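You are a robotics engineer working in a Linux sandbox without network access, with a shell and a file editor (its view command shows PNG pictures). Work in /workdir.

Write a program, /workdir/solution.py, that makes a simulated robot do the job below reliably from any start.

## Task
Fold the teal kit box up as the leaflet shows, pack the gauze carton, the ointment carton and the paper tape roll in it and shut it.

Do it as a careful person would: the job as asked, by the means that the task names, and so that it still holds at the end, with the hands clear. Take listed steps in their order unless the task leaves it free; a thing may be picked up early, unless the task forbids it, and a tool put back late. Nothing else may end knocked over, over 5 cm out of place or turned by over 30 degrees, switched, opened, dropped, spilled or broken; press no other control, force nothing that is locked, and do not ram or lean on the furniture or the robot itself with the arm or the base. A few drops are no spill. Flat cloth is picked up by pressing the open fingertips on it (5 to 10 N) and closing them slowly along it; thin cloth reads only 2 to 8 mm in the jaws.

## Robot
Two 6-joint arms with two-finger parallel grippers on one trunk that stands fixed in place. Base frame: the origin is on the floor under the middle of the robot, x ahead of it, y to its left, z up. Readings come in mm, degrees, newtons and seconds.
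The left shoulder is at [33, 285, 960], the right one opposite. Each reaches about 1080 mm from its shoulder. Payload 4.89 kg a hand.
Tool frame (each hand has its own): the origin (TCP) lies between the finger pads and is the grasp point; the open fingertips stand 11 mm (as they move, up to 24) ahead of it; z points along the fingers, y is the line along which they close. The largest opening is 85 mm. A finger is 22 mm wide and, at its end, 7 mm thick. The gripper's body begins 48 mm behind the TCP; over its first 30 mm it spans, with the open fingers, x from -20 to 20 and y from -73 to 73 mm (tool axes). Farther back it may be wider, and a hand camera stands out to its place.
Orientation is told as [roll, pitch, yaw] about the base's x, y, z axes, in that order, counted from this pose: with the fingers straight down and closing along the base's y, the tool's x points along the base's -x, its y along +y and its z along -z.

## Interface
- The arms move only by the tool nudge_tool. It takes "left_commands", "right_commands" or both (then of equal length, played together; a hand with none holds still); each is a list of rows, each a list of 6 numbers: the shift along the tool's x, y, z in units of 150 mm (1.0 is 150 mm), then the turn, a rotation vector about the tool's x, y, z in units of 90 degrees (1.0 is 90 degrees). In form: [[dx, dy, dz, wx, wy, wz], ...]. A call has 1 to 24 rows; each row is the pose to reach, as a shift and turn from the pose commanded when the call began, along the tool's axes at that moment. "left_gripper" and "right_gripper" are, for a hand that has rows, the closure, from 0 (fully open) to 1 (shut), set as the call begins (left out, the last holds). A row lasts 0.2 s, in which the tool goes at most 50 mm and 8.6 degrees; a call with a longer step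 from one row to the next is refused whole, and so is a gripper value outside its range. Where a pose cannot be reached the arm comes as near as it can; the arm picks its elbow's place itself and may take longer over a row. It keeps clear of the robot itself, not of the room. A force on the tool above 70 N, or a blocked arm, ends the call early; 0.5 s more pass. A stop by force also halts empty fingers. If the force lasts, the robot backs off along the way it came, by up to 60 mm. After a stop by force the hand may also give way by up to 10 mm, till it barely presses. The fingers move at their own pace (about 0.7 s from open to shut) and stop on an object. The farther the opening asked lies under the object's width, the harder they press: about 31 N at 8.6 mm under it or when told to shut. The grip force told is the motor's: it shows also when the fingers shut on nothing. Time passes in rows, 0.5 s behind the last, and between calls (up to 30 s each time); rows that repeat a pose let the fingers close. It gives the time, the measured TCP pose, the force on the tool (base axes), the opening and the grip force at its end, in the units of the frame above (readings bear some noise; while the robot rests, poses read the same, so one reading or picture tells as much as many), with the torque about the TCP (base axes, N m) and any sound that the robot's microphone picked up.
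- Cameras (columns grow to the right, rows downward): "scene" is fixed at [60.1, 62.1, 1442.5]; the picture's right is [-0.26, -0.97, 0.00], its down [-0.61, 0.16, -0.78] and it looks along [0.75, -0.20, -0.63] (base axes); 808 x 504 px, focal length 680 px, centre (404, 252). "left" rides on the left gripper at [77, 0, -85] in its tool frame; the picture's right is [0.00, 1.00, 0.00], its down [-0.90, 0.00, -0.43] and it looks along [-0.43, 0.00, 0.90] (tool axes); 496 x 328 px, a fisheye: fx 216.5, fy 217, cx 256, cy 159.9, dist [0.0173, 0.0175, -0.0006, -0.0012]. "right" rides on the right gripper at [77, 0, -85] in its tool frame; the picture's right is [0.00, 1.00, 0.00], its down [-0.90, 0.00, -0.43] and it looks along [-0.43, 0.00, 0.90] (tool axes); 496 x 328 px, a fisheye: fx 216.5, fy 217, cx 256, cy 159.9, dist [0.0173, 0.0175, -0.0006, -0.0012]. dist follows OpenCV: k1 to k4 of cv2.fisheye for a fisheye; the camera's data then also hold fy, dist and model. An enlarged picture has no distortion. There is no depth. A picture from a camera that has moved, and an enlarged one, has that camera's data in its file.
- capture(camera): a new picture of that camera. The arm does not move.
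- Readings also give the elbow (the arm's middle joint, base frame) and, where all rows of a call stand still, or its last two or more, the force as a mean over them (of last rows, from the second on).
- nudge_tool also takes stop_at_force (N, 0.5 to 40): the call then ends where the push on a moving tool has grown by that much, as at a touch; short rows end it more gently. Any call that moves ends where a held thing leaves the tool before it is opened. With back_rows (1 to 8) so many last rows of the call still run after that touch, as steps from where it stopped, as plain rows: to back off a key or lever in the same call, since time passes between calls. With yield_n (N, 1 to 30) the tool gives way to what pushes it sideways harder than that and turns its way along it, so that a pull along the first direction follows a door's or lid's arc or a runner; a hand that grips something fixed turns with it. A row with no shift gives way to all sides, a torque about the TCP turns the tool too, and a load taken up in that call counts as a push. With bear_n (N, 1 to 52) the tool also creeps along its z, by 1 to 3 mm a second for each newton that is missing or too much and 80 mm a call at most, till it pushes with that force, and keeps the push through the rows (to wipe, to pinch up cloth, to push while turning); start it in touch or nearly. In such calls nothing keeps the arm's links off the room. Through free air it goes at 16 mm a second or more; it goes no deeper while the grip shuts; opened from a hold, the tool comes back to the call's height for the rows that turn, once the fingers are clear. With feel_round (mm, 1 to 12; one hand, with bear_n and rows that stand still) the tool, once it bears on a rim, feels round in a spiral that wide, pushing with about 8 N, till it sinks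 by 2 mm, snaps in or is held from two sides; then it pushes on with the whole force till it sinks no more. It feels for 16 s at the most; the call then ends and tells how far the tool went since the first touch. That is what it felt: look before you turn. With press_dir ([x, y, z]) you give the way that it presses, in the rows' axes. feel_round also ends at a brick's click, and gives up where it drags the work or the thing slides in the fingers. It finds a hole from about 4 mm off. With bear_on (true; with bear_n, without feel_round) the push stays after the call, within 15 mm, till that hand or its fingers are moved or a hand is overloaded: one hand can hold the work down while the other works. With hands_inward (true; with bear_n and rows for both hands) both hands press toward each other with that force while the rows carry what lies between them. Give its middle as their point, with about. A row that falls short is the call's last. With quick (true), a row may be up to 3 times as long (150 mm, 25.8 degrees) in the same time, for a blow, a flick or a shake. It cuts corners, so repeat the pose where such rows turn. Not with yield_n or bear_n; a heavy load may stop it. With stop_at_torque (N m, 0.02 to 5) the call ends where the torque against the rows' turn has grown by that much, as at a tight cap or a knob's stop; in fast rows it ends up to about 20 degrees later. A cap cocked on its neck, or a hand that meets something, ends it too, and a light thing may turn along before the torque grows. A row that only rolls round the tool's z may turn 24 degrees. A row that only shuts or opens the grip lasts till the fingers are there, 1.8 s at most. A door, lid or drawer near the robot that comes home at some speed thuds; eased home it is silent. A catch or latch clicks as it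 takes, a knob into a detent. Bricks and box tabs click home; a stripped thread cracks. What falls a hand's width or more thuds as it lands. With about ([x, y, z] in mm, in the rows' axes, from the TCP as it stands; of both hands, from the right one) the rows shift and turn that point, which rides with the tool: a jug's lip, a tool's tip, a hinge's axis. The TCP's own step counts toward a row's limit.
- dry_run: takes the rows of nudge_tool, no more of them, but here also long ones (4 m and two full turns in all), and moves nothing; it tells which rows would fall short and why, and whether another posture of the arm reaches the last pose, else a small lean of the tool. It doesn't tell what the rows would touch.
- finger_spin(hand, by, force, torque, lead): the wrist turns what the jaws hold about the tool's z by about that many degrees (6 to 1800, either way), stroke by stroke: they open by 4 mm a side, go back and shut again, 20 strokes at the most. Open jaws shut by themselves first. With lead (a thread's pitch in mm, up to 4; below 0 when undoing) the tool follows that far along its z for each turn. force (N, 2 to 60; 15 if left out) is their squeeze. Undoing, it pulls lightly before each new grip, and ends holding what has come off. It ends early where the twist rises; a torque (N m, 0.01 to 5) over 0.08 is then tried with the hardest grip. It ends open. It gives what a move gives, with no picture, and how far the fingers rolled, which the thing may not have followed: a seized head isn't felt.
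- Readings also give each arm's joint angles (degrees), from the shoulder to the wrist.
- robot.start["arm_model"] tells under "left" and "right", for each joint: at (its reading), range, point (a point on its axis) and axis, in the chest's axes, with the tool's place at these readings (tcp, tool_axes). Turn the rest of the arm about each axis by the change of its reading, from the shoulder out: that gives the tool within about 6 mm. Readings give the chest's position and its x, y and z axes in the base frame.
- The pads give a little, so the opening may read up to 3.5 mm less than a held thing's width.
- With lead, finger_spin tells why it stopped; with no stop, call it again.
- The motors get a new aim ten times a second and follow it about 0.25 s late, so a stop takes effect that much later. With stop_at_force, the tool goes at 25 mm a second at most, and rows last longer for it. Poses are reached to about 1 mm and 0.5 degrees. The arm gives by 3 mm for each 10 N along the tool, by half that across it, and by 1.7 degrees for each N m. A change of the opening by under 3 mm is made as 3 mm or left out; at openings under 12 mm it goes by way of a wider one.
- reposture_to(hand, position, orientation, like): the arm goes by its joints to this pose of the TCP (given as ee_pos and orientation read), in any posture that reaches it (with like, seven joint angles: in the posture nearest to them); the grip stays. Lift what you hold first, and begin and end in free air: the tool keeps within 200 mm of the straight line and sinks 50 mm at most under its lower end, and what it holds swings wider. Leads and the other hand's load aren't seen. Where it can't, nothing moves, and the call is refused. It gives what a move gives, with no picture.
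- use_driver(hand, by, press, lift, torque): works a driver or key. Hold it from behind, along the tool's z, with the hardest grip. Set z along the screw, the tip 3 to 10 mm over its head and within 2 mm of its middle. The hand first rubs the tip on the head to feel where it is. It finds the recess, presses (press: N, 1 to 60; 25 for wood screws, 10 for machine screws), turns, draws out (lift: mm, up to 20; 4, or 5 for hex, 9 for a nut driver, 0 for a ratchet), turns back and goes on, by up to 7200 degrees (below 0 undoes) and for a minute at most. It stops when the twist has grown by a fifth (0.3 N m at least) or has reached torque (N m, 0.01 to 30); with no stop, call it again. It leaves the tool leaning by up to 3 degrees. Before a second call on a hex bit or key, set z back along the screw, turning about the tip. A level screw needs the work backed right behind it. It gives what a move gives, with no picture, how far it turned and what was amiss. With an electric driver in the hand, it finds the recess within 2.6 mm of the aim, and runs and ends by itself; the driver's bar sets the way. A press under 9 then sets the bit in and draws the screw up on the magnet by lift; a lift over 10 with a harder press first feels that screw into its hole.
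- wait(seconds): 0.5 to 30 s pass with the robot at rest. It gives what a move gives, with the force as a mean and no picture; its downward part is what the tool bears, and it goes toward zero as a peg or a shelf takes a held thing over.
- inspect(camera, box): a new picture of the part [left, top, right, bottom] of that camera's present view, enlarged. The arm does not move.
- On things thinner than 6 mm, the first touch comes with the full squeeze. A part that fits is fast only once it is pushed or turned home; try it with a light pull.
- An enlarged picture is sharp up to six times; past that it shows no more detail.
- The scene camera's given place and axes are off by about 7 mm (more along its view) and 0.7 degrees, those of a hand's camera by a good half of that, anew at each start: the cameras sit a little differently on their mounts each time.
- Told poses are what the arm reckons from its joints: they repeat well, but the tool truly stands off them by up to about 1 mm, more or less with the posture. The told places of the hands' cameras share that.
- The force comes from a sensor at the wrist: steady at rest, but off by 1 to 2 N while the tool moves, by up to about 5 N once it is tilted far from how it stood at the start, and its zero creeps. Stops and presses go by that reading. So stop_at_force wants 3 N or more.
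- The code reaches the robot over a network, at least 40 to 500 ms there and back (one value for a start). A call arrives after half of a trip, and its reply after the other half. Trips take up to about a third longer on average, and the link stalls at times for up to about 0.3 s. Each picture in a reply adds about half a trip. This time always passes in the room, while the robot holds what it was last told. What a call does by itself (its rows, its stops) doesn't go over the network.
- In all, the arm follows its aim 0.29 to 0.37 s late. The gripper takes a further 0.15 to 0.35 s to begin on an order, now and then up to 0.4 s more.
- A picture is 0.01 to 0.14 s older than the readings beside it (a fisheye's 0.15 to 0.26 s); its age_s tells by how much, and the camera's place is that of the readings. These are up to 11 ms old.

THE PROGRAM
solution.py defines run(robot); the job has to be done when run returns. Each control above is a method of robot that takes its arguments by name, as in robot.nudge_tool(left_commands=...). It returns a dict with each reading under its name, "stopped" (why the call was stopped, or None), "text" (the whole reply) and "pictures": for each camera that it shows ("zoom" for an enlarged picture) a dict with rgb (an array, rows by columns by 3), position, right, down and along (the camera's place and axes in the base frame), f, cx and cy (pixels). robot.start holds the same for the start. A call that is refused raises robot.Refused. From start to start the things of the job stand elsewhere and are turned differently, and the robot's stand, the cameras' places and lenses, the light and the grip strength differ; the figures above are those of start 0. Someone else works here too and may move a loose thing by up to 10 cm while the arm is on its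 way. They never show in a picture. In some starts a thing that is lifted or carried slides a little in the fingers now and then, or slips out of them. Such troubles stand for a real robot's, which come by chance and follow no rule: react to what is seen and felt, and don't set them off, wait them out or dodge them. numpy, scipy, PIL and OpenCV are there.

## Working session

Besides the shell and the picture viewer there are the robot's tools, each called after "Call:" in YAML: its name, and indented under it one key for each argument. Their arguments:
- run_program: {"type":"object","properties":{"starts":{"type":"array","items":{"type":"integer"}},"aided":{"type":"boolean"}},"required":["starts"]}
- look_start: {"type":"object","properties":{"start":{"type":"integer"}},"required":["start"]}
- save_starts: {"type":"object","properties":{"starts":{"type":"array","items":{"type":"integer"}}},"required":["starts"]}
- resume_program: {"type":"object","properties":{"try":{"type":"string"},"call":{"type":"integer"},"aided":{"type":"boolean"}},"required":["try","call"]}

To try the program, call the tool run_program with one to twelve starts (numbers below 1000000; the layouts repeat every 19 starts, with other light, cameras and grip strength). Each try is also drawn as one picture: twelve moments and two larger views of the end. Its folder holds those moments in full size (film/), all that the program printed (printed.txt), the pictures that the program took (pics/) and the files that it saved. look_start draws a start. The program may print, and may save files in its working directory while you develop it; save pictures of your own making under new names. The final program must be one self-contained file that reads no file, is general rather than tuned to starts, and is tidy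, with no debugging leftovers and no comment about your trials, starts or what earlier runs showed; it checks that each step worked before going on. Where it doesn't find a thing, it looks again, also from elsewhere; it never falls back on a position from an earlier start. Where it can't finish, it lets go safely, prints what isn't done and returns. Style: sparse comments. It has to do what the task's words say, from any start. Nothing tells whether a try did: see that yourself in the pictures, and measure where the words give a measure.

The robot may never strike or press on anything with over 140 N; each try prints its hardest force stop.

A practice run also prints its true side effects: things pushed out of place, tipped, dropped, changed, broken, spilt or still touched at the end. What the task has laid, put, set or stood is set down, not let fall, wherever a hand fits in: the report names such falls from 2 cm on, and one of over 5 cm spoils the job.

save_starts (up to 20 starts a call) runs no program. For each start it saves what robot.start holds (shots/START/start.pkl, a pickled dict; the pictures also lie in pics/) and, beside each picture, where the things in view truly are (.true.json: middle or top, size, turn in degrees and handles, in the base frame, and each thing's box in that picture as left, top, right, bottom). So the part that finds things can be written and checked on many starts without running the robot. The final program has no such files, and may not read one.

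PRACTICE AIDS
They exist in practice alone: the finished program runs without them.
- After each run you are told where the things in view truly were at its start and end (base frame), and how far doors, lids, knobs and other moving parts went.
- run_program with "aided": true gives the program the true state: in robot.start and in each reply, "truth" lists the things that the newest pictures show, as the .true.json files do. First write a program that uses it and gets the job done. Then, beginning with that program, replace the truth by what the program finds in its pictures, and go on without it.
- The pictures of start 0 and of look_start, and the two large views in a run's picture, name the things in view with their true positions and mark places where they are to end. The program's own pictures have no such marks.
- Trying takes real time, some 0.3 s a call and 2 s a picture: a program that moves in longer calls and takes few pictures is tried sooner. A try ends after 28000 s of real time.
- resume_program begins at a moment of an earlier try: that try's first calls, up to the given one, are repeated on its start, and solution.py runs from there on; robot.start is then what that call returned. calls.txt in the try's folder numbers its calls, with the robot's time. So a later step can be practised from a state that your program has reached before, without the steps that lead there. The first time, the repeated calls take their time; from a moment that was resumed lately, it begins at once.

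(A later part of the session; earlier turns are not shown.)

```bash
cd /workdir; python lg.py 064 1500 2>&1 | head -150; wc -l sol/*.py
```

```text
== 064_start46
plan_stations -164,-274 d 1.0 gauze drag drag fside 160 89(88) nside 157 89(90) ffe 156 92(92) nfe 156 90(90) drag fbe 156 93(92) nbe 156 92(91) front 90 43(43) drag top 97 51(51) roll_over 88(90) click back 90 35(35) lay_lid_flat 5(3) carry fwing 172 7(5) lay_lid_flat nwing 169 7(6) lay_lid_flat flap 112 8(6) lay_lid_flat gauze ointment tape roll shut 87(87) push_in 91(91) let_go # 539 end {'front': 89, 'top': 84, 'inner': 95, 'back': 87, 'lid': 91, 'flap': 88, 'ns': 90, 'nfe': 90, 'nbe': 90, 'nw': 98, 'fs': 90, 'ffe': 90, 'fbe': 92, 'fw': 100}
== 064_start48
plan_stations -112 d 1.0 drag drag fside 160 88(89) nside 157 89(90) ffe 156 93(92) nfe 156 95(92) fbe 156 93(93) nbe 156 92(92) front 90 42(42) top 97 51(50) roll_over 90(90) 83(78) click back 90 36(36) lay_lid_flat 3(3) carry fwing 172 4(4) lay_lid_flat nwing 169 5(5) lay_lid_flat flap 112 6(6) lay_lid_flat gauze ointment tape roll shut 86(88) push_in 95(94) let_go # 493 end {'front': 89, 'top': 84, 'inner': 95, 'back': 88, 'lid': 94, 'flap': 86, 'ns': 90, 'nfe': 90, 'nbe': 91, 'nw': 96, 'fs': 90, 'ffe': 90, 'fbe': 92, 'fw': 99}
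== 064_start49
plan_stations -31,-141 d 1.0 drag drag fside 160 87(87) nside 157 89(88) ffe 156 92(90) nfe 156 91(90) fbe 156 91(91) nbe 156 93(92) front 90 42(42) top 97 52(50) roll_over 88(90) click back 90 35(36) lay_lid_flat 5(4) carry fwing 172 7(6) lay_lid_flat carry nwing 169 8(6) lay_lid_flat flap 112 8(7) lay_lid_flat gauze ointment tape roll shut 89(88) push_in 93(92) let_go # 510 end {'front': 89, 'top': 85, 'inner': 94, 'back': 87, 'lid': 92, 'flap': 87, 'ns': 90, 'nfe': 90, 'nbe': 89, 'nw': 94, 'fs': 89, 'ffe': 90, 'fbe': 92, 'fw': 96}
== 064_start50
plan_stations -134,-332 d 1.0 drag drag drag fside 160 86(86) nside 157 90(90) ffe 156 91(90) nfe 156 92(92) fbe 156 92(92) nbe 156 92(91) front 90 43(43) top 97 45(51) roll_over 45(51) 88(90) 
    259 see -45,-125,0.2 err [0.4 2.6] -0.1 0.95/542 sd0.3
    click carry back 90 35(36) lay_lid_flat 3(3) fwing 172 5(5) lay_lid_flat carry nwing 169 5(6) lay_lid_flat flap 112 6(6) lay_lid_flat carry gauze ointment tape roll shut 
    535 see -48,-139,-5.7 err [0.3 0.5] -0.1 0.68/377 sd0.2 back=88(87) lid=91(91)
    551 see1 -47,-139,-5.5 err [0.2 0.3] 0.1 0.95/767 sd0.4 back=87(87) lid=91(91)
    push_in 92(91) let_go # 563 end {'front': 89, 'top': 86, 'inner': 93, 'back': 87, 'lid': 91, 'flap': 88, 'ns': 90, 'nfe': 90, 'nbe': 90, 'nw': 96, 'fs': 89, 'ffe': 90, 'fbe': 90, 'fw': 96}
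== 064_start51
plan_stations -63,-217 d 1.0 drag drag drag drag fside 160 88(88) nside 157 90(90) ffe 156 92(91) nfe 156 92(91) fbe 156 93(93) nbe 156 92(91) front 90 42(41) drag top 97 52(50) roll_over 89(90) click back 90 35(36) lay_lid_flat 3(3) carry fwing 172 5(5) lay_lid_flat nwing 169 5(5) lay_lid_flat flap 112 6(6) lay_lid_flat gauze carry ointment tape roll shut 89(88) push_in 91(93) let_go # 545 end {'front': 89, 'top': 86, 'inner': 93, 'back': 88, 'lid': 93, 'flap': 87, 'ns': 90, 'nfe': 90, 'nbe': 90, 'nw': 96, 'fs': 90, 'ffe': 90, 'fbe': 92, 'fw': 99}
== 064_start55
plan_stations -76,-274 d 1.0 drag fside 160 89(89) nside 157 89(90) ffe 156 92(90) nfe 156 93(91) drag fbe 156 89(92) nbe 156 94(94) front 90 41(40) drag top 97 53(50) roll_over 89(90) click back 90 36(36) lay_lid_flat 3(3) carry fwing 172 5(4) lay_lid_flat nwing 169 6(5) lay_lid_flat flap 112 6(5) lay_lid_flat gauze gauze 
    401 see -46,-271,-0.4 err [ 0.7 -0.1] -0.0 0.43/601 sd0.5
    417 see1 -46,-272,-0.0 err [0.  0.3] 0.4 0.73/903 sd0.4
    gauze ointment 
    465 see -46,-273,0.1 err [-0.5  0.5] 0.6 0.63/459 sd0.3
    479 see1 -46,-274,0.1 err [-1.2  0.6] 0.5 0.89/984 sd0.3
    502 see1 -46,-274,0.1 err [-1.4  0.7] 0.5 0.89/990 sd0.3
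    tape roll 
    521 see -45,-276,0.0 err [-3.4  1.4] 0.5 0.77/433 sd0.5
    shut 89(88) push_in 70(93) let_go # 576 end {'front': 89, 'top': 84, 'inner': 95, 'back': 88, 'lid': 93, 'flap': 87, 'ns': 90, 'nfe': 90, 'nbe': 91, 'nw': 97, 'fs': 90, 'ffe': 90, 'fbe': 91, 'fw': 100}
== 064_start56
plan_stations -141,-317,-119 d -1.0 tape roll drag drag drag fside 160 89(89) drag nside 157 91(91) ffe 156 92(92) nfe 156 91(92) fbe 156 94(92) nbe 156 92(91) front 90 44(44) top 97 50(51) roll_over 87(90) click carry back 90 35(36) lay_lid_flat 3(3) carry fwing 172 4(5) lay_lid_flat carry nwing 169 4(5) lay_lid_flat flap 112 5(6) lay_lid_flat gauze ointment tape roll shut 88(87) push_in 94(91) let_go # 580 end {'front': 89, 'top': 84, 'inner': 95, 'back': 87, 'lid': 91, 'flap': 88, 'ns': 90, 'nfe': 90, 'nbe': 90, 'nw': 96, 'fs': 90, 'ffe': 90, 'fbe': 91, 'fw': 99}
== 064_start57
plan_stations -113 d 1.0 drag drag fside 160 89(89) nside 157 89(90) ffe 156 92(91) nfe 156 94(92) fbe 156 92(92) nbe 156 93(91) front 90 42(42) drag top 97 52(51) roll_over 88(90) 83(78) click back 90 36(36) lay_lid_flat 3(3) fwing 172 5(4) lay_lid_flat nwing 169 5(5) lay_lid_flat flap 112 6(5) lay_lid_flat gauze ointment tape roll shut 88(88) push_in 94(93) let_go # 484 end {'front': 89, 'top': 84, 'inner': 95, 'back': 88, 'lid': 93, 'flap': 87, 'ns': 90, 'nfe': 90, 'nbe': 90, 'nw': 96, 'fs': 90, 'ffe': 90, 'fbe': 92, 'fw': 99}
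== 064_start60
plan_stations -87,-285,-65 d -1.0 drag drag fside 160 87(86) nside 157 89(89) ffe 156 78(92) drag 78(92) 78(92) ffe 164 78(92) 97(98) nfe 156 95(95) drag fbe 156 90(90) nbe 156 93(90) front 90 44(45) top 97 50(51) roll_over 51(45) 87(90) 83(77) click carry back 90 35(36) lay_lid_flat 4(4) carry fwing 172 6(6) lay_lid_flat nwing 169 6(6) lay_lid_flat flap 112 7(6) lay_lid_flat carry gauze ointment tape roll shut 90(90) push_in 92(92) let_go # 585 end {'front': 89, 'top': 83, 'inner': 96, 'back': 89, 'lid': 92, 'flap': 88, 'ns': 89, 'nfe': 90, 'nbe': 90, 'nw': 96, 'fs': 90, 'ffe': 90, 'fbe': 90, 'fw': 96}
== 064_start61
plan_stations -38,-214 d 1.0 tape roll drag drag drag fside 160 85(86) nside 157 89(90) ffe 156 93(92) nfe 156 92(92) fbe 156 91(90) nbe 156 93(92) front 90 43(43) drag top 97 49(51) roll_over 35(49) 88(90) 83(78) click back 90 36(36) lay_lid_flat 5(4) carry fwing 172 7(6) lay_lid_flat nwing 169 7(6) lay_lid_flat flap 112 8(7) lay_lid_flat gauze ointment tape roll shut 88(88) push_in 
    548 see -126,-209,-4.9 err [ 2.8 -0.2] 0.1 0.90/189 sd0.4 lid=93(94)
    let_go # 550 end {'front': 89, 'top': 83, 'inner': 96, 'back': 88, 'lid': 94, 'flap': 86, 'ns': 90, 'nfe': 90, 'nbe': 90, 'nw': 96, 'fs': 89, 'ffe': 90, 'fbe': 91, 'fw': 100}
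== 064_start63
plan_stations -138 d 1.0 tape roll drag drag drag fside 160 89(89) nside 157 89(90) ffe 156 91(90) nfe 156 97(94) fbe 156 87(90) fbe 164 93(95) nbe 156 95(92) front 90 43(42) top 97 47(51) roll_over 54(49) 90(90) 83(78) click back 90 35(36) lay_lid_flat 4(3) fwing 172 6(5) lay_lid_flat carry nwing 169 6(6) lay_lid_flat flap 112 6(6) lay_lid_flat gauze ointment tape roll shut 88(88) push_in 93(92) let_go # 536 end {'front': 89, 'top': 86, 'inner': 94, 'back': 87, 'lid': 92, 'flap': 87, 'ns': 91, 'nfe': 90, 'nbe': 91, 'nw': 96, 'fs': 90, 'ffe': 90, 'fbe': 95, 'fw': 92}
== 064_start77
plan_stations 68,-108 d -1.0 gauze drag drag fside 160 88(88) nside 157 90(90) ffe 156 94(92) nfe 156 98(95) drag fbe 156 92(92) nbe 156 91(93) front 90 44(44) top 97 50(51) roll_over 37(50) 88(90) click carry 
    316 see -47,71,-0.1 err [ 2.6 -3.4] -0.2 0.90/360 sd0.3
    back 90 35(36) lay_lid_flat 3(3) carry fwing 172 4(4) lay_lid_flat nwing 169 4(5) lay_lid_flat flap 112 5(5) lay_lid_flat gauze ointment tape roll shut 86(88) push_in 92(92) let_go # 559 end {'front': 89, 'top': 84, 'inner': 95, 'back': 87, 'lid': 92, 'flap': 88, 'ns': 90, 'nfe': 90, 'nbe': 90, 'nw': 99, 'fs': 91, 'ffe': 90, 'fbe': 93, 'fw': 100}
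   128 sol/d_hooks.py
   196 sol/p1_geom.py
   129 sol/p2_arm.py
   251 sol/p3_view.py
   160 sol/p4_room.py
   283 sol/p5_rig.py
   425 sol/p6_ways.py
   245 sol/p7_bench.py
   568 sol/p8_job.py
  2385 total
```

```bash
cd /workdir; ls runs | tail -15; tail -60 runs/064_start55/log.txt | cut -c1-400
```

```text
062_start64
062_start66
063_start0
064_start46
064_start48
064_start49
064_start50
064_start51
064_start55
064_start56
064_start57
064_start60
064_start61
064_start63
064_start77
#335 lay_lid_flat
#335 fold near wing 169
   plan r[180,45,15] l[0,204,3,150,-30,0]
 342 see -47,-275,-0.6 err [-0.5  0.7] -0.2 0.85/516 sd0.3
 356 see -46,-275,-0.4 err [-1.5  1. ] 0.1 0.84/550 sd0.3 back=6(5) nw=96(97)
#356 lay_lid_flat
#356 fold flap 112
   plan r[180,60,24] l[0,215,3,0,0,0]
 362 see -46,-274,-0.4 err [-1.2  0.4] 0.1 0.81/624 sd0.3
 375 see -45,-273,0.1 err [-1.4  0.1] 0.5 0.78/669 sd0.3 back=6(5) flap=63(64)
#375 lay_lid_flat
#375 shift_item gauze carton
#375 shift_item gauze carton
   plan r turn 0 lean -42 [0, 0, 0, 180] [0, 190, 3, 270]
 381 gauze box -225,649,-44 err [-0.9  1.2] -1 z751
   holds 388 51.5 54.4 11.3
 393 see -45,-274,0.1 err [-2.1  0.5] 0.6 0.81/550 sd0.3
   holds 394 51.5 54.4 11.8
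 401 see -46,-271,-0.4 err [ 0.7 -0.1] -0.0 0.43/601 sd0.5
 417 see1 -46,-272,-0.0 err [0.  0.3] 0.4 0.73/903 sd0.4
 420 gauze box 0,185,-88 err [-1.1  1. ] -0 z754
#420 shift_item gauze carton
   plan l turn 0 lean 0 [0, 0, 0, 180] [-30, -20, 3, 90]
 425 gauze box 1,186,-88 err [-1.1  0.5] 0 z754
   holds 432 51.5 54.0 13.3
 436 see -46,-274,-0.2 err [-1.1  1.4] 0.2 0.92/380 sd0.4
   holds 437 51.5 54.0 13.5
 444 see -46,-274,-0.2 err [-0.9  1.2] 0.2 0.92/385 sd0.4
 447 gauze box -30,-19,-89 err [ 0.  -0.4] 1 z754
#447 shift_item ointment carton
   plan r turn 0 lean -15 [0, 0, 0, 180] [-8, 44, 3, 180]
 451 ointm box -17,624,-56 err [-0.8  1.3] 0 z750
   holds 458 24.5 27.6 16.0
 465 see -46,-273,0.1 err [-0.5  0.5] 0.6 0.63/459 sd0.3
 479 see1 -46,-274,0.1 err [-1.2  0.6] 0.5 0.89/984 sd0.3
   holds 481 24.5 27.6 16.2
 488 see -45,-274,0.3 err [-1.7  0.3] 0.7 0.70/452 sd0.4
 502 see1 -46,-274,0.1 err [-1.4  0.7] 0.5 0.89/990 sd0.3
 505 ointm box -8,44,-1 err [-0.9 -0.4] 0 z753
#505 shift_item paper tape roll
   plan r turn 0 lean 0 [0, 0, 0, 0] [40, -10, 3, 150]
 510 paper box -325,-150,-46 err [-0.6 -0.2] 11 z749
   holds 517 40.5 43.2 17.8
 521 see -45,-276,0.0 err [-3.4  1.4] 0.5 0.77/433 sd0.5
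   holds 522 40.5 43.2 17.4
 529 see -46,-276,-0.1 err [-1.5  1.1] 0.4 0.74/421 sd0.4
 532 paper box 41,-10,-30 err [ 0.3 -1.3] 11 z752
 535 gauze box -30,-19,-89 err [-0.7  0. ] 2 z754
 538 ointm box -8,46,-3 err [ 0.4 -0.6] -3 z753
 541 paper box 41,-10,-30 err [ 0.3 -1.3] 11 z752
#541 shut
   plan r[180,55,0] l[0,90,0]
 548 see -47,-274,-0.5 err [-0.   0.9] -0.1 0.88/470 sd0.4
 562 see -45,-279,-6.1 err [1.9 0.3] 0.3 0.80/283 sd0.2 back=89(88) lid=91(93)
#562 push_in
   plan l[0,15]
 567 see -44,-279,-6.2 err [ 0.4 -0.7] 0.3 0.89/199 sd0.7
 574 see -122,-271,-6.3 err [0.1 0.5] 0.1 0.82/174 sd0.3 lid=70(93)
#574 let_go
# 576 end {'front': 89, 'top': 84, 'inner': 95, 'back': 88, 'lid': 93, 'flap': 87, 'ns': 90, 'nfe': 90, 'nbe': 91, 'nw': 97, 'fs': 90, 'ffe': 90, 'fbe': 91, 'fw': 100}
```

```bash
cd /workdir; cat sol/p8_job.py | sed -n 1,300p
```

```text
# ---------------------------------------------------------------- the job

# How far a crease is bent at first, and the least angle at which it should come to rest.
BENDS = {'far side': 160, 'near side': 157, 'far wing': 172, 'near wing': 169, 'flap': 112, 'front': 90, 'top': 97, 'back': 90}
EAR_BEND = 156
ENOUGH = {'side': 84, 'ear': 87, 'front': 35, 'top': 35, 'back': 20, 'wing': 89, 'flap': 50}
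SPRING = 0.6  # the share of a bend that stays after it has been held for a while
EARS = ('far front ear', 'near front ear', 'far back ear', 'near back ear')
TRAY_STEPS = ('far side', 'near side', *EARS, 'front', 'top', 'inner')
LID_STEPS = ('back', 'far wing', 'near wing', 'flap')
STEPS = (*TRAY_STEPS, *LID_STEPS, 'lid')
AT_REST = {'side': 90, 'ear': 93, 'front': 45, 'top': 50, 'inner': 97, 'back': 34, 'wing': 98, 'flap': 60, 'lid': 92}
LID_FLAT = {'back': 4, 'lid': 0}
SPRUNG = [dict(front=front, top=top, inner=share * top)
          for front in (0, 15, 28, 40, 46, 52) for top in (0, 15, 30, 40, 50, 60, 75) for share in (0.05, 0.3, 0.9)]
AJAR = [dict(back=back, lid=lid, flap=60) for back in range(4, 90, 7) for lid in range(0, 90, 7) if lid < back + 25]
TRAY_PLACES = {
    GAUZE: [(x, y, 2 * SKIN, yaw, 0) for x in (-38, -30) for y in (-20, -10) for yaw in range(0, 360, 90)],
    OINTMENT: [(x, y, 2 * SKIN, yaw, abs(x) / 20) for x in (-22, -8, 8, 22) for y in (44, 48) for yaw in (0, 180)],
    TAPE: [(x, y, 2 * SKIN, yaw, 0) for x in (32, 40, 48) for y in (-26, -18, -10) for yaw in range(0, 360, 30)],
}


def kind(name):
    return name.split()[-1]


def ways_for(name, angles, bend=None):
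    """The ways of the working and of the helping hand for the step that folds this panel."""
    bend = bend or BENDS.get(name, EAR_BEND)
    x, y = np.sign(PANELS[name].corners[0, :2])
    if name == 'lid':
        return shut_ways(angles), guide_ways(angles)
    if name != 'back':
        angles = angles | {'back': 0, 'lid': 0}
    if name in ('top', 'inner'):
        holding = press_ways(on_card((0, 25, 0), (0, 42, 1)), swept(angles | {'top': 80}, 'front', 90))
        return top_ways(angles) if name == 'top' else roll_ways(angles), holding
    if kind(name) in ('side', 'wing'):
        y = 0 if kind(name) == 'side' else 204
        worker = flip_ways(angles, name, bend, y)
        if x < 0 and angles[name] < 45:
            return worker, seesaw_ways(angles, name, bend, y)
        spots = (0, y, 0), (-20 * x, y, 1)
    elif kind(name) == 'ear':
        worker, spots = ear_ways(angles, name, bend), ((-10 * x, -20 * y, 0), (-35 * x, -35 * y, 1.5))
    else:
        worker = lift_ways(angles, name, bend)
        spots = ((0, 215, 0), (-10, 190, 1)) if name == 'flap' else ((10, 5 * y, 0), (0, -22 * y, 1))
    return worker, press_ways(on_card(*spots), swept(angles, name, bend))


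def after(name, angle=None):
    """How the hinges that a step moves stand after it, when its panel comes to rest at this or the usual angle."""
    angle = AT_REST[kind(name)] if angle is None else angle
    pushed_back = min(0, 3.3 * (83 - angle))
    more = {'side': dict.fromkeys(family(name)[1:], pushed_back),
            'top': {'front': 50, 'inner': 2},
            'inner': dict.fromkeys(('front', 'near side', 'far side', *EARS[:2]), 90) | {'top': 83},
            'lid': {'back': 88, 'flap': 87}}
    return {name: angle} | more.get(kind(name), {})


class Job(Bench):
    def __init__(self, robot):
        super().__init__(robot)
        self.stations, self.coming = {}, []
        self.bends = BENDS | dict.fromkeys(EARS, EAR_BEND)

    def station(self, along, direction):
        """The box's pose at a place along the table's edge, with its lid away from the robot or toward it."""
        return self.table @ frame(np.diag([1, direction, 1]), (-EDGE, along, 0))

    def direction(self, T):
        return np.sign(T[:3, 1] @ self.table[:3, 1])

    def along(self, T):
        return apply(np.linalg.inv(self.table), T[:3, 3])[1]

    def places(self):
        return np.arange(self.ends[0] + 100, self.ends[1] - 180, 22.0)

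    def step_costs(self, name, angles, direction):
        """How hard a step is at and around each of the places."""
        ways, walls, places = ways_for(name, angles), self.walls()[:4], self.places()
        costs = np.full(len(places), NEVER)
        for k, along in enumerate(places):
            T = self.station(along, direction)
            low, high = np.sort(apply(np.linalg.inv(self.table) @ T, [-177 * Y, 300 * Y])[:, 1])
            if low > self.ends[0] - 50 and high < self.ends[1] - 15:
                costs[k] = choose(T, walls, *ways, keep=40)[0] + 2 * len(self.in_the_way([T]))
        if costs.min() >= NEVER:
            raise NoWay(f'no place on the table suits the step for the {name}')
        padded = np.pad(np.minimum(costs, costs.min() + 100), 1, constant_values=costs.min() + 100)
        return np.convolve(padded, [0.3, 0.4, 0.3], 'valid') + NEVER * (costs >= NEVER)

    def plan_stations(self):
        """For each step, the place along the edge where the arms do it easily, with few moves in between."""
        places = self.places()
        moving = 14 * (places[:, None] != places) + np.abs(places[:, None] - places) / 60
        totals, angles, choices = np.abs(places - self.along(self.box.T)) / 60, Box(np.eye(4)).angles, []
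        for name in STEPS:
            direction = self.direction(self.box.T) if name in TRAY_STEPS else 1
            choices.append((name, direction, (totals + moving).argmin(1)))
            totals = (totals + moving).min(1) + self.step_costs(name, angles, direction)
            angles = angles | after(name) | (LID_FLAT if name in LID_STEPS else {})
        best = totals.argmin()
        for name, direction, came_from in reversed(choices):
            self.stations[name], best = self.station(places[best], direction), came_from[best]
        stops = [self.box.T] + [self.stations[name] for name in STEPS]
        self.coming = [T for start, goal in zip(stops, stops[1:]) if not np.allclose(start, goal)
                       for T in self.way_between(start, goal)]

    def change_station(self, name):
        """Picks another place for a step that the arms cannot do where the box is."""
        direction, away = self.direction(self.stations[name]), np.abs(self.places() - self.along(self.box.T))
        costs = self.step_costs(name, self.box.angles, direction) + away / 60 + 30 * (away < 30)
        self.stations[name] = self.station(self.places()[costs.argmin()], direction)

    def way_between(self, start, goal):
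        """The box's poses from one place to another; it turns round with its lid toward the leaflet."""
        inverse, middle = np.linalg.inv(self.table), 113 * Y
        first, last = inverse @ start, inverse @ goal
        turn = wrap(heading(first[:3, 1]) - heading(last[:3, 1]) - 60) + 60
        inward = apply(inverse, self.leaflet[:3, 3])[0] + 235 + EDGE
        poses = []
        for t in np.linspace(0, 1, 8 + int(abs(turn) / 10))[1:]:
            bulge = np.sin(np.radians((1 - t) * turn)) - (1 - t) * np.sin(np.radians(turn))
            place = (1 - t) * apply(first, middle) + t * apply(last, middle) + inward * bulge * X
            poses.append(self.table @ frame(rot((1 - t) * turn * Z) @ last[:3, :3], place) @ frame(p=-middle))
        return poses

    def room_at(self, points, poses):
        """How far points of the table stay from the flat blank at these poses."""
        return clearance(np.asarray(points)[:, None], np.zeros(1), [b for T in poses for b in moved_blocks(T, card({}))])

    def in_the_way(self, poses, margin=30.0):
        inside = self.lying_on('base') if self.is_rolled() else ()
        return [name for name, pose in self.seen().items() if name not in inside
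                and self.room_at(apply(pose, item_balls(name)[:, :3] * [1, 1, 0]), poses).min() < 10 + margin]

    def clear_way(self, poses):
        """Sets aside the items that the box would meet at these poses."""
        for name in self.in_the_way(poses, margin=15):
            self.sight(name)
            if name in self.in_the_way(poses, margin=15):
                self.shift_item(name, self.free_places(name, poses + self.coming))

    def is_at(self, goal, across, along):
        """Whether the box is that near to this pose, across the table's edge and along it."""
        marks = [(0, -130, 0), (0, 290, 0)]
        off = (apply(self.box.T, marks) - apply(goal, marks)) @ self.table[:3, :2]
        return (np.abs(off) < (across, along)).all()

    def slide(self, goal):
        """Brings the box to this pose, unless it is near enough."""
        if np.linalg.det(goal @ self.box.T) < 0:
            self.box = self.box.mirrored()
        if self.is_at(goal, 7, 16):
            return
        for _ in range(12):
            poses = self.way_between(self.box.T, goal)
            self.clear_way(poses)
            if self.is_rolled():
                self.carry(poses)
            else:
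                self.drag(goal)
            if self.is_at(goal, 4.5, 12):
                return
        raise Failed('the box could not be slid to its place')

    def drag(self, goal):
        """Slides the blank toward this pose with a finger on its base and one on its lid."""
        distance, angle = gap(self.box.T, goal)
        share = min(1.1, 110 / max(distance, 1), 22 / max(angle, 1))
        strokes = [blend(np.eye(4), np.linalg.inv(self.box.T) @ goal, t * share) for t in np.linspace(0, 1, 6)[1:]]
        ways = []
        for y, inward in ((-40, 40), (232, -40)):
            spots = [(x, y + d, abs(x) / 15 + abs(d) / 15) for x in (0, -35, -70) for d in (0, inward)
                     if apply(np.linalg.inv(self.table) @ self.box.T, (x, y + d, 0))[0] < -20]
            if not spots:
                raise NoWay('the blank hangs too far over the edge')
            ways.append(press_ways(on_card(*spots[:2]), card(self.box.angles), strokes=strokes))
        first, first_stages, second, second_stages = self.approach(*ways)
        stages = {first: first_stages, second: second_stages}
        depths = self.press({h: s[1][0] for h, s in stages.items()}, force=10)
        self.rig.move({h: [shifted(pose, -depths[h] * Z) for pose in s[2]] for h, s in stages.items()}, step=8, rest=2)
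        self.lift_off(HANDS)
        self.update(self.box.T @ blend(np.eye(4), strokes[-1], 0.9))
        self.locate()

    def carry(self, poses):
        """Slides the tray by its front wall through these poses, or through the first of them that are in reach."""
        rig = self.rig
        for count in (len(poses), len(poses) * 2 // 3, len(poses) // 3):
            motions = [np.linalg.inv(self.box.T) @ T for T in poses[:count]]
            ways = carry_ways(motions)
            if choose(self.box.T, self.walls(), ways)[1]:
                break
        hand, (_, down, way) = self.approach(ways)
        rig.move({hand: down}, step=14, rest=2)
        rig.grip(hand, 4)
        rig.move({hand: way}, step=12, turn=4, rest=2)
        rig.grip(hand, 35)
        self.lift_off([hand])
        self.update(self.box.T @ motions[-1])
        self.locate()

    def stands(self, name):
        angles = self.box.angles
        return angles[name] + (angles['inner'] if name == 'top' else 0) >= ENOUGH[kind(name)]

    def crease(self, name):
        """Bends a panel past its angle and holds it there, so that it springs back to where it should stand."""
        if not self.stands(name):
            self.fold(name, self.bends[name], hold=10)
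            missing = AT_REST[kind(name)] - self.box.angles[name]
            if 0 < missing < 20:
                self.bends[name] = min(self.bends[name] + min(missing / SPRING, 8), 174)
        return self.stands(name)

    def raise_wall(self, name):
        if not self.stands(name):
            self.fold(name, self.bends[name])
        return self.stands(name)

    def fold(self, name, bend, hold=0):
        """One hand holds the box down while the other bends a panel and lets it go again."""
        rig, angles = self.rig, self.box.angles
        ways = ways_for(name, angles, bend)
        worker, (_, outside, start, up, back, out), helper, stages = self.approach(*ways)
        hinges = [*after(name), 'back'] if name in LID_STEPS else list(after(name))
        guesses = [after(name, a) for a in np.arange(angles[name], AT_REST[kind(name)] + 12, 4)]
        self.doubts = hinges, SPRUNG if name in family('front') else guesses
        if ways[1].opening:
            _, down, tilted, flat, off = stages
            rig.move({helper: down}, rest=1)
            rig.move({helper: tilted, worker: outside}, turn=3, rest=1)
            rig.move({worker: start}, step=8, rest=1)
            rig.move({helper: flat}, turn=3, rest=1)
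        else:
            self.press({helper: stages[1][0]})
            rig.move({worker: outside}, step=18, rest=1)
            rig.move({worker: start})
            off = stages[0]
        rig.move({worker: up}, step=6, rest=1)
        if hold:
            rig.wait(hold)
        rig.move({worker: back})
        rig.move({worker: out}, step=15)
        rig.move({helper: off}, step=15, rest=2)
        rig.trail = []
        self.update(self.box.T, after(name))
        self.locate()

    def lay_lid_flat(self):
        """The wings and the flap can only be worked on a lid that lies on the table."""
        if self.lid_height() > 22:
            holding = press_ways(on_card((0, -10, 0), (0, 15, 1)), card(self.box.angles))
            worker, (above, down), helper, stages = self.approach(lower_ways(self.box.angles), holding)
            self.doubts = ['back', 'lid'], sweep('back', range(0, 41, 4))
            self.press({helper: stages[1][0]})
            self.rig.move({worker: [*down, shifted(down[-1], -2 * Z)]}, step=8, rest=1)
            self.rig.wait(8)
            self.rig.move({worker: above}, step=15)
            self.lift_off([helper])
            self.update(self.box.T, LID_FLAT)
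            self.locate()
        return self.lid_height() < 30

    def lid_height(self):
        return apply(panel_frame('lid', self.box.angles), 204 * Y)[2]

    def roll_over(self):
        """Rolls the inner wall over the ears and presses its tabs into their slots."""
        rig = self.rig
        if not (self.stands('front') and self.stands('top')):
            self.fold_panel('front')
            self.fold_panel('top')
            self.slide(self.stations['inner'])
        if not self.is_rolled():
            worker, (_, upright, down, out), helper, stages = self.approach(*ways_for('inner', self.box.angles))
            self.doubts = ['front'], [*SPRUNG, after('inner')]
            self.press({helper: stages[1][0]})
            rig.move({worker: upright[0]}, step=18, rest=1)
            rig.move({worker: upright}, step=6)
            for pose, (opening, _, _) in zip(down, ROLL_ARC):
                rig.move({worker: pose}, step=3, rest=1 if opening > 20 else 3, grip={worker: opening})
            rig.move({worker: out[0]}, rest=3, grip={worker: 30})
            rig.move({worker: out})
            rig.move({helper: stages[0]}, step=15, rest=2)
            rig.trail = []
            self.update(self.box.T, after('inner'))
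            self.locate()
        for x, force in ((0, 18), (-45, 22), (20, 26), (0, 34)):
            if self.is_rolled() and rig.heard.count('click') < 2:
                hand, (_, touch, _) = self.approach(press_ways([(x, -70.5, WALL_TOP, 0)], card(self.box.angles), most=8))
                self.doubts = (), SPRUNG
                self.press({hand: touch[0]}, force)
                self.lift_off([hand])
```

```bash
cd /workdir; cat sol/p8_job.py | sed -n 301,570p
```

```text
                self.locate()
        return self.is_rolled()

    def is_rolled(self):
        return self.box.angles['front'] > 80 and self.box.angles['inner'] > 70

    def free_places(self, name, poses):
        """Places on the table, in its axes, that are well clear of the box at these poses and of the other things."""
        spots = grid(np.arange(-470, -50, 30), np.arange(self.ends[0] + 70, self.ends[1] - 70, 30), [0])
        points = apply(self.table, spots)
        reach = np.min([np.linalg.norm((points - ARM_BASE * MIRROR[h])[:, :2], axis=1) for h in HANDS], 0)
        room = np.minimum(self.room_at(points, poses) - 30,
                          clearance(points[:, None] + 5 * Z, np.zeros(1), self.walls(but=name))) - SIZES[name][0] / 2
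        costs = (strain(room - 10, 70) + np.maximum(reach - 780, 0) / 10
                 + np.linalg.norm(points - self.items[name][:3, 3], axis=1) / 100)
        if costs.min() >= NEVER:
            raise NoWay(f'there is no free place for the {name}')
        return [(*spots[k], yaw, costs[k]) for k in np.argsort(costs)[:16] if costs[k] < NEVER for yaw in range(0, 360, 30)]

    def plan_shift(self, name, T, places, blocks):
        """The easiest way to take an item to one of the places: its grasp, the hand, and the two parts of the move.
        None where it cannot be grasped at all."""
        pose, walls, best, reached = self.items[name], self.walls(but=name), (NEVER, None), False
        tall = higher_than(8, moved_blocks(np.linalg.inv(pose) @ self.box.T, card(self.box.angles, WALLS)))
        for grasp in grasps(name):
            cost = abs(grasp.lean) / 8
            if cost >= best[0]:
                continue
            take, put = grasp.taking(tall), grasp.putting(places, blocks)
            for hand in HANDS:
                taken = choose(pose, walls, take, hands=[hand])
                placed = choose(T, walls[:4] if blocks else walls, put, hands=[hand]) if taken[1] else taken
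                total, reached = cost + taken[0] + placed[0], reached or taken[1]
                if total < best[0]:
                    best = total, (grasp, hand, (take, taken[2]), (put, placed[2]))
        if reached and best[1] is None:
            raise NoWay(f'the arms cannot bring the {name} there')
        return best[1]

    def draw_near(self, name):
        """Drags an item that cannot be grasped where it lies some way toward a free place."""
        rig, place = self.rig, self.items[name][:3, 3]
        way = apply(self.table, self.free_places(name, [self.box.T])[0][:3]) - place
        way = unit(way * [1, 1, 0]) * np.clip(np.linalg.norm(way), 40, 110)
        T = frame(rot(heading(place - ARM_BASE * [1, np.sign(place[1]), 1]) * Z), place)
        ways = pull_ways(name, way @ T[:3, :3])
        _, hand, choice, _ = choose(T, self.walls(but=name), ways)
        if hand is None or name in self.lying_on(*FLOORS):
            raise NoWay(f'the {name} is out of reach')
        above, touch, along = (in_room(T, stage)[0] for stage in ways.make(*choice))
        rig.travel({hand: above}, self.obstacles(), {hand: 0})
        depth = self.press({hand: touch}, force=7)[hand]
        rig.move({hand: shifted(along, -depth * Z)}, step=6, rest=1)
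        self.lift_off([hand])
        self.items[name] = shifted(self.items[name], way)
        self.sight(name)

    def shift_item(self, name, places, blocks=()):
        """Picks an item up and sets it down at one of the places (x, y, z, yaw, cost). These are in the table's axes,
        or in the box's where there are blocks to keep clear of."""
        rig = self.rig

        def axes():
            return self.box.T if blocks else self.table

        for _ in range(6):
            plan = self.plan_shift(name, axes(), places, blocks)
            if plan is None:
                self.draw_near(name)
                continue
            grasp, hand, (take, taking), (put, putting) = plan
            before = self.items[name]
            rig.travel({hand: in_room(before, take.make(*taking)[0][0])}, self.obstacles(), {hand: take.opening})
            arrived = rig.target[hand]
            self.sight(name)
            if max(gap(before, self.items[name])) > 12 or max(gap(arrived, rig.target[hand])) > 1:
                continue
            before, (above, down, up) = self.items[name], put.make(*putting)
            try:
                self.take(hand, grasp, *(in_room(before, stage) for stage in take.make(*taking)[1:]))
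                self.items[name] = None
                rig.travel({hand: in_room(axes(), above[0])}, self.obstacles(), step=25)
                if blocks:
                    self.confirm()
                    rig.travel({hand: in_room(axes(), above[0])}, self.obstacles(), step=25)
                self.put(hand, grasp, in_room(axes(), down), in_room(axes(), up))
            except Slipped:
                self.items[name] = frame(before[:3, :3], [*rig.pose(hand)[:2, 3], before[2, 3]])
                rig.load[hand] = ()
                rig.grip(hand, max(rig.opening[hand], grasp.width + 8))
                self.lift_off([hand])
                self.locate()
                self.sight(name)
                continue
            except Failed:
                self.items[name] = before
                raise
            self.items[name] = in_room(axes(), frame(rot(putting[3] * Z), putting[:3]))
            self.locate()
            return self.sight(name)
        raise Failed(f'the {name} could not be moved')

    def take(self, hand, grasp, down, up):
        rig = self.rig
        rig.move({hand: down[:2]}, step=15, rest=1)
        if rig.move({hand: down[2]}, step=5, stop_at_force=6):
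            raise Slipped('the fingers met something on their way down')
        for opening in np.arange(grasp.width + 5.5, grasp.width - 10, -GRIP_STEP):
            rig.grip(hand, opening)
            if rig.squeeze(hand) > FELT and opening < grasp.width:
                break
        rig.load[hand] = grasp.load
        rig.move({hand: up}, step=10, rest=2)
        rig.check_grip(hand)

    def put(self, hand, grasp, down, up):
        rig = self.rig
        rig.check_grip(hand)
        if not rig.move({hand: down[1]}, step=5, stop_at_force=6):
            rig.move({hand: shifted(down[2], -1.5 * Z)}, step=2.5, stop_at_force=4)
        if rig.pose(hand)[2, 3] > down[2][2, 3] + 14:
            raise Failed(f'the {grasp.name} met something on its way down')
        rig.load[hand] = ()
        rig.grip(hand, grasp.width + 8)
        rig.trail = []
        rig.move({hand: up}, step=12, rest=2)
        rig.trail = []

    def packed(self, name):
        """Whether an item lies in the tray, clear of the places that the lid's wings and flap will take."""
        rim = apply(np.linalg.inv(self.box.T) @ self.items[name], item_balls(name)[:, :3])
        return (np.abs(rim[:, 0]).max() + 10 < 80) and rim[:, 1].min() - 10 > -58 and rim[:, 1].max() + 10 < 72

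    def pack(self, name):
        if self.items[name] is None:
            self.sight(name)
        if not self.packed(name):
            others = [item_block(n, np.linalg.inv(self.box.T) @ pose, 1) for n, pose in self.seen().items() if n != name]
            blocks = others + card(self.box.angles, WALLS)
            try:
                self.shift_item(name, TRAY_PLACES[name], blocks)
            except NoWay:
                self.rig.draw_back()
                lid = [(x, 190, 2 * SKIN, yaw, 0) for x in (-20, 0, 20) for yaw in range(0, 360, 30)]
                self.shift_item(name, lid, blocks)
        return self.packed(name)

    def shut(self):
        rig = self.rig
        ways = ways_for('lid', self.box.angles)
        pusher, (_, under, up, over, flap_in, home, out), guide, (_, hold, leaning, upright, off) = self.approach(*ways)
        self.doubts = ['lid', 'back'], AJAR
        depth = self.press({guide: hold[0]})[guide]
        leaning, upright = ([shifted(pose, -depth * Z) for pose in stage] for stage in (leaning, upright))
        rig.move({pusher: under[0]}, step=18, rest=1)
        rig.move({pusher: under[1]})
        rig.move({pusher: up}, step=12)
        rig.move({pusher: over, guide: leaning}, rest=1)
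        rig.move({pusher: flap_in, guide: upright}, step=4, turn=3, rest=1)
        rig.move({guide: off}, step=6)
        rig.move({pusher: home}, step=4, rest=2)
        rig.move({pusher: out}, step=6, rest=2)
        rig.trail = []
        self.update(self.box.T, after('lid'))
        self.locate()
        return self.is_shut()

    def is_shut(self):
        return self.box.angles['back'] > 82 and self.box.angles['back'] + self.box.angles['lid'] > 176

    def push_in(self):
        """Pushes the shut box all the way onto the table."""
        distance = self.overhang() + 25
        if distance > 15:
            hand, (_, down, way, off) = self.approach(push_ways(distance))
            self.rig.move({hand: down}, step=15, rest=1)
            self.rig.move({hand: way}, step=6, rest=1)
            self.rig.move({hand: off})
            self.lift_off([hand])
            self.update(self.box.T @ frame(p=-distance * X))
            self.doubts = ['lid'], sweep('lid', range(50, 86, 7))
            self.locate()
        return self.overhang() < 0

    def overhang(self):
        return apply(np.linalg.inv(self.table), self.box.corners(['base']))[:, 0].max()

    def persist(self, action, *names, station=None):
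        """Tries a step till it has worked. After trouble the hands draw back and the box is looked for again."""
        trouble, self.shunned = None, []
        for _ in range(6):
            try:
                self.chosen = []
                if trouble:
                    self.rig.draw_back()
                    self.locate()
                if station and isinstance(trouble, NoWay):
                    self.change_station(station)
                trouble = None
                if station:
                    self.slide(self.stations[station])
                if action(*names):
                    return
            except Failed as error:
                trouble = error
                self.shunned += self.chosen
                self.note_trouble(error)
        raise trouble or Failed('it did not come out as it should')

    def note_trouble(self, error):
        pass

    def prepare(self):
        self.survey()
        self.plan_stations()
        self.persist(lambda: self.clear_way(self.coming) or True)

    def fold_panel(self, name):
        if name == 'inner':
            self.persist(self.roll_over, station=name)
        elif name in ('front', 'top', 'back'):
            self.persist(self.raise_wall, name, station=name)
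        else:
            self.persist(self.crease, name, station=name)
        if name in LID_STEPS:
            self.persist(self.lay_lid_flat)

    def put_in(self, name):
        self.persist(self.pack, name, station='lid')

    def close(self):
        for name in SIZES:
            self.sight(name)
            self.put_in(name)
        if not all(map(self.packed, SIZES)):
            raise Failed('not all items lie in the tray')
        self.persist(self.shut, station='lid')
        self.persist(self.push_in)
        if not self.is_shut():
            raise Failed('the lid has come up again')

    def let_go(self):
        """Takes both hands well clear of the box."""
        self.rig.draw_back()
        if self.leaflet is not None:
            self.park(HANDS)


def run(robot):
    job = Job(robot)
    steps = [('finding the things', job.prepare)]
    steps += [(f'folding the {name} panel', job.fold_panel, name) for name in STEPS[:-1]]
    steps += [(f'packing the {name}', job.put_in, name) for name in SIZES]
    steps += [('shutting the box', job.close)]
    try:
        while steps:
            _, action, *names = steps[0]
            action(*names)
            steps.pop(0)
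        print('The box is folded, packed and shut.')
    except (Failed, robot.Refused) as trouble:
        print(f"Stopped: {trouble}. Not done: {', '.join(step[0] for step in steps)}.")
    try:
        job.let_go()
    except (Failed, robot.Refused) as trouble:
        print(f'The hands could not go to rest: {trouble}.')
```

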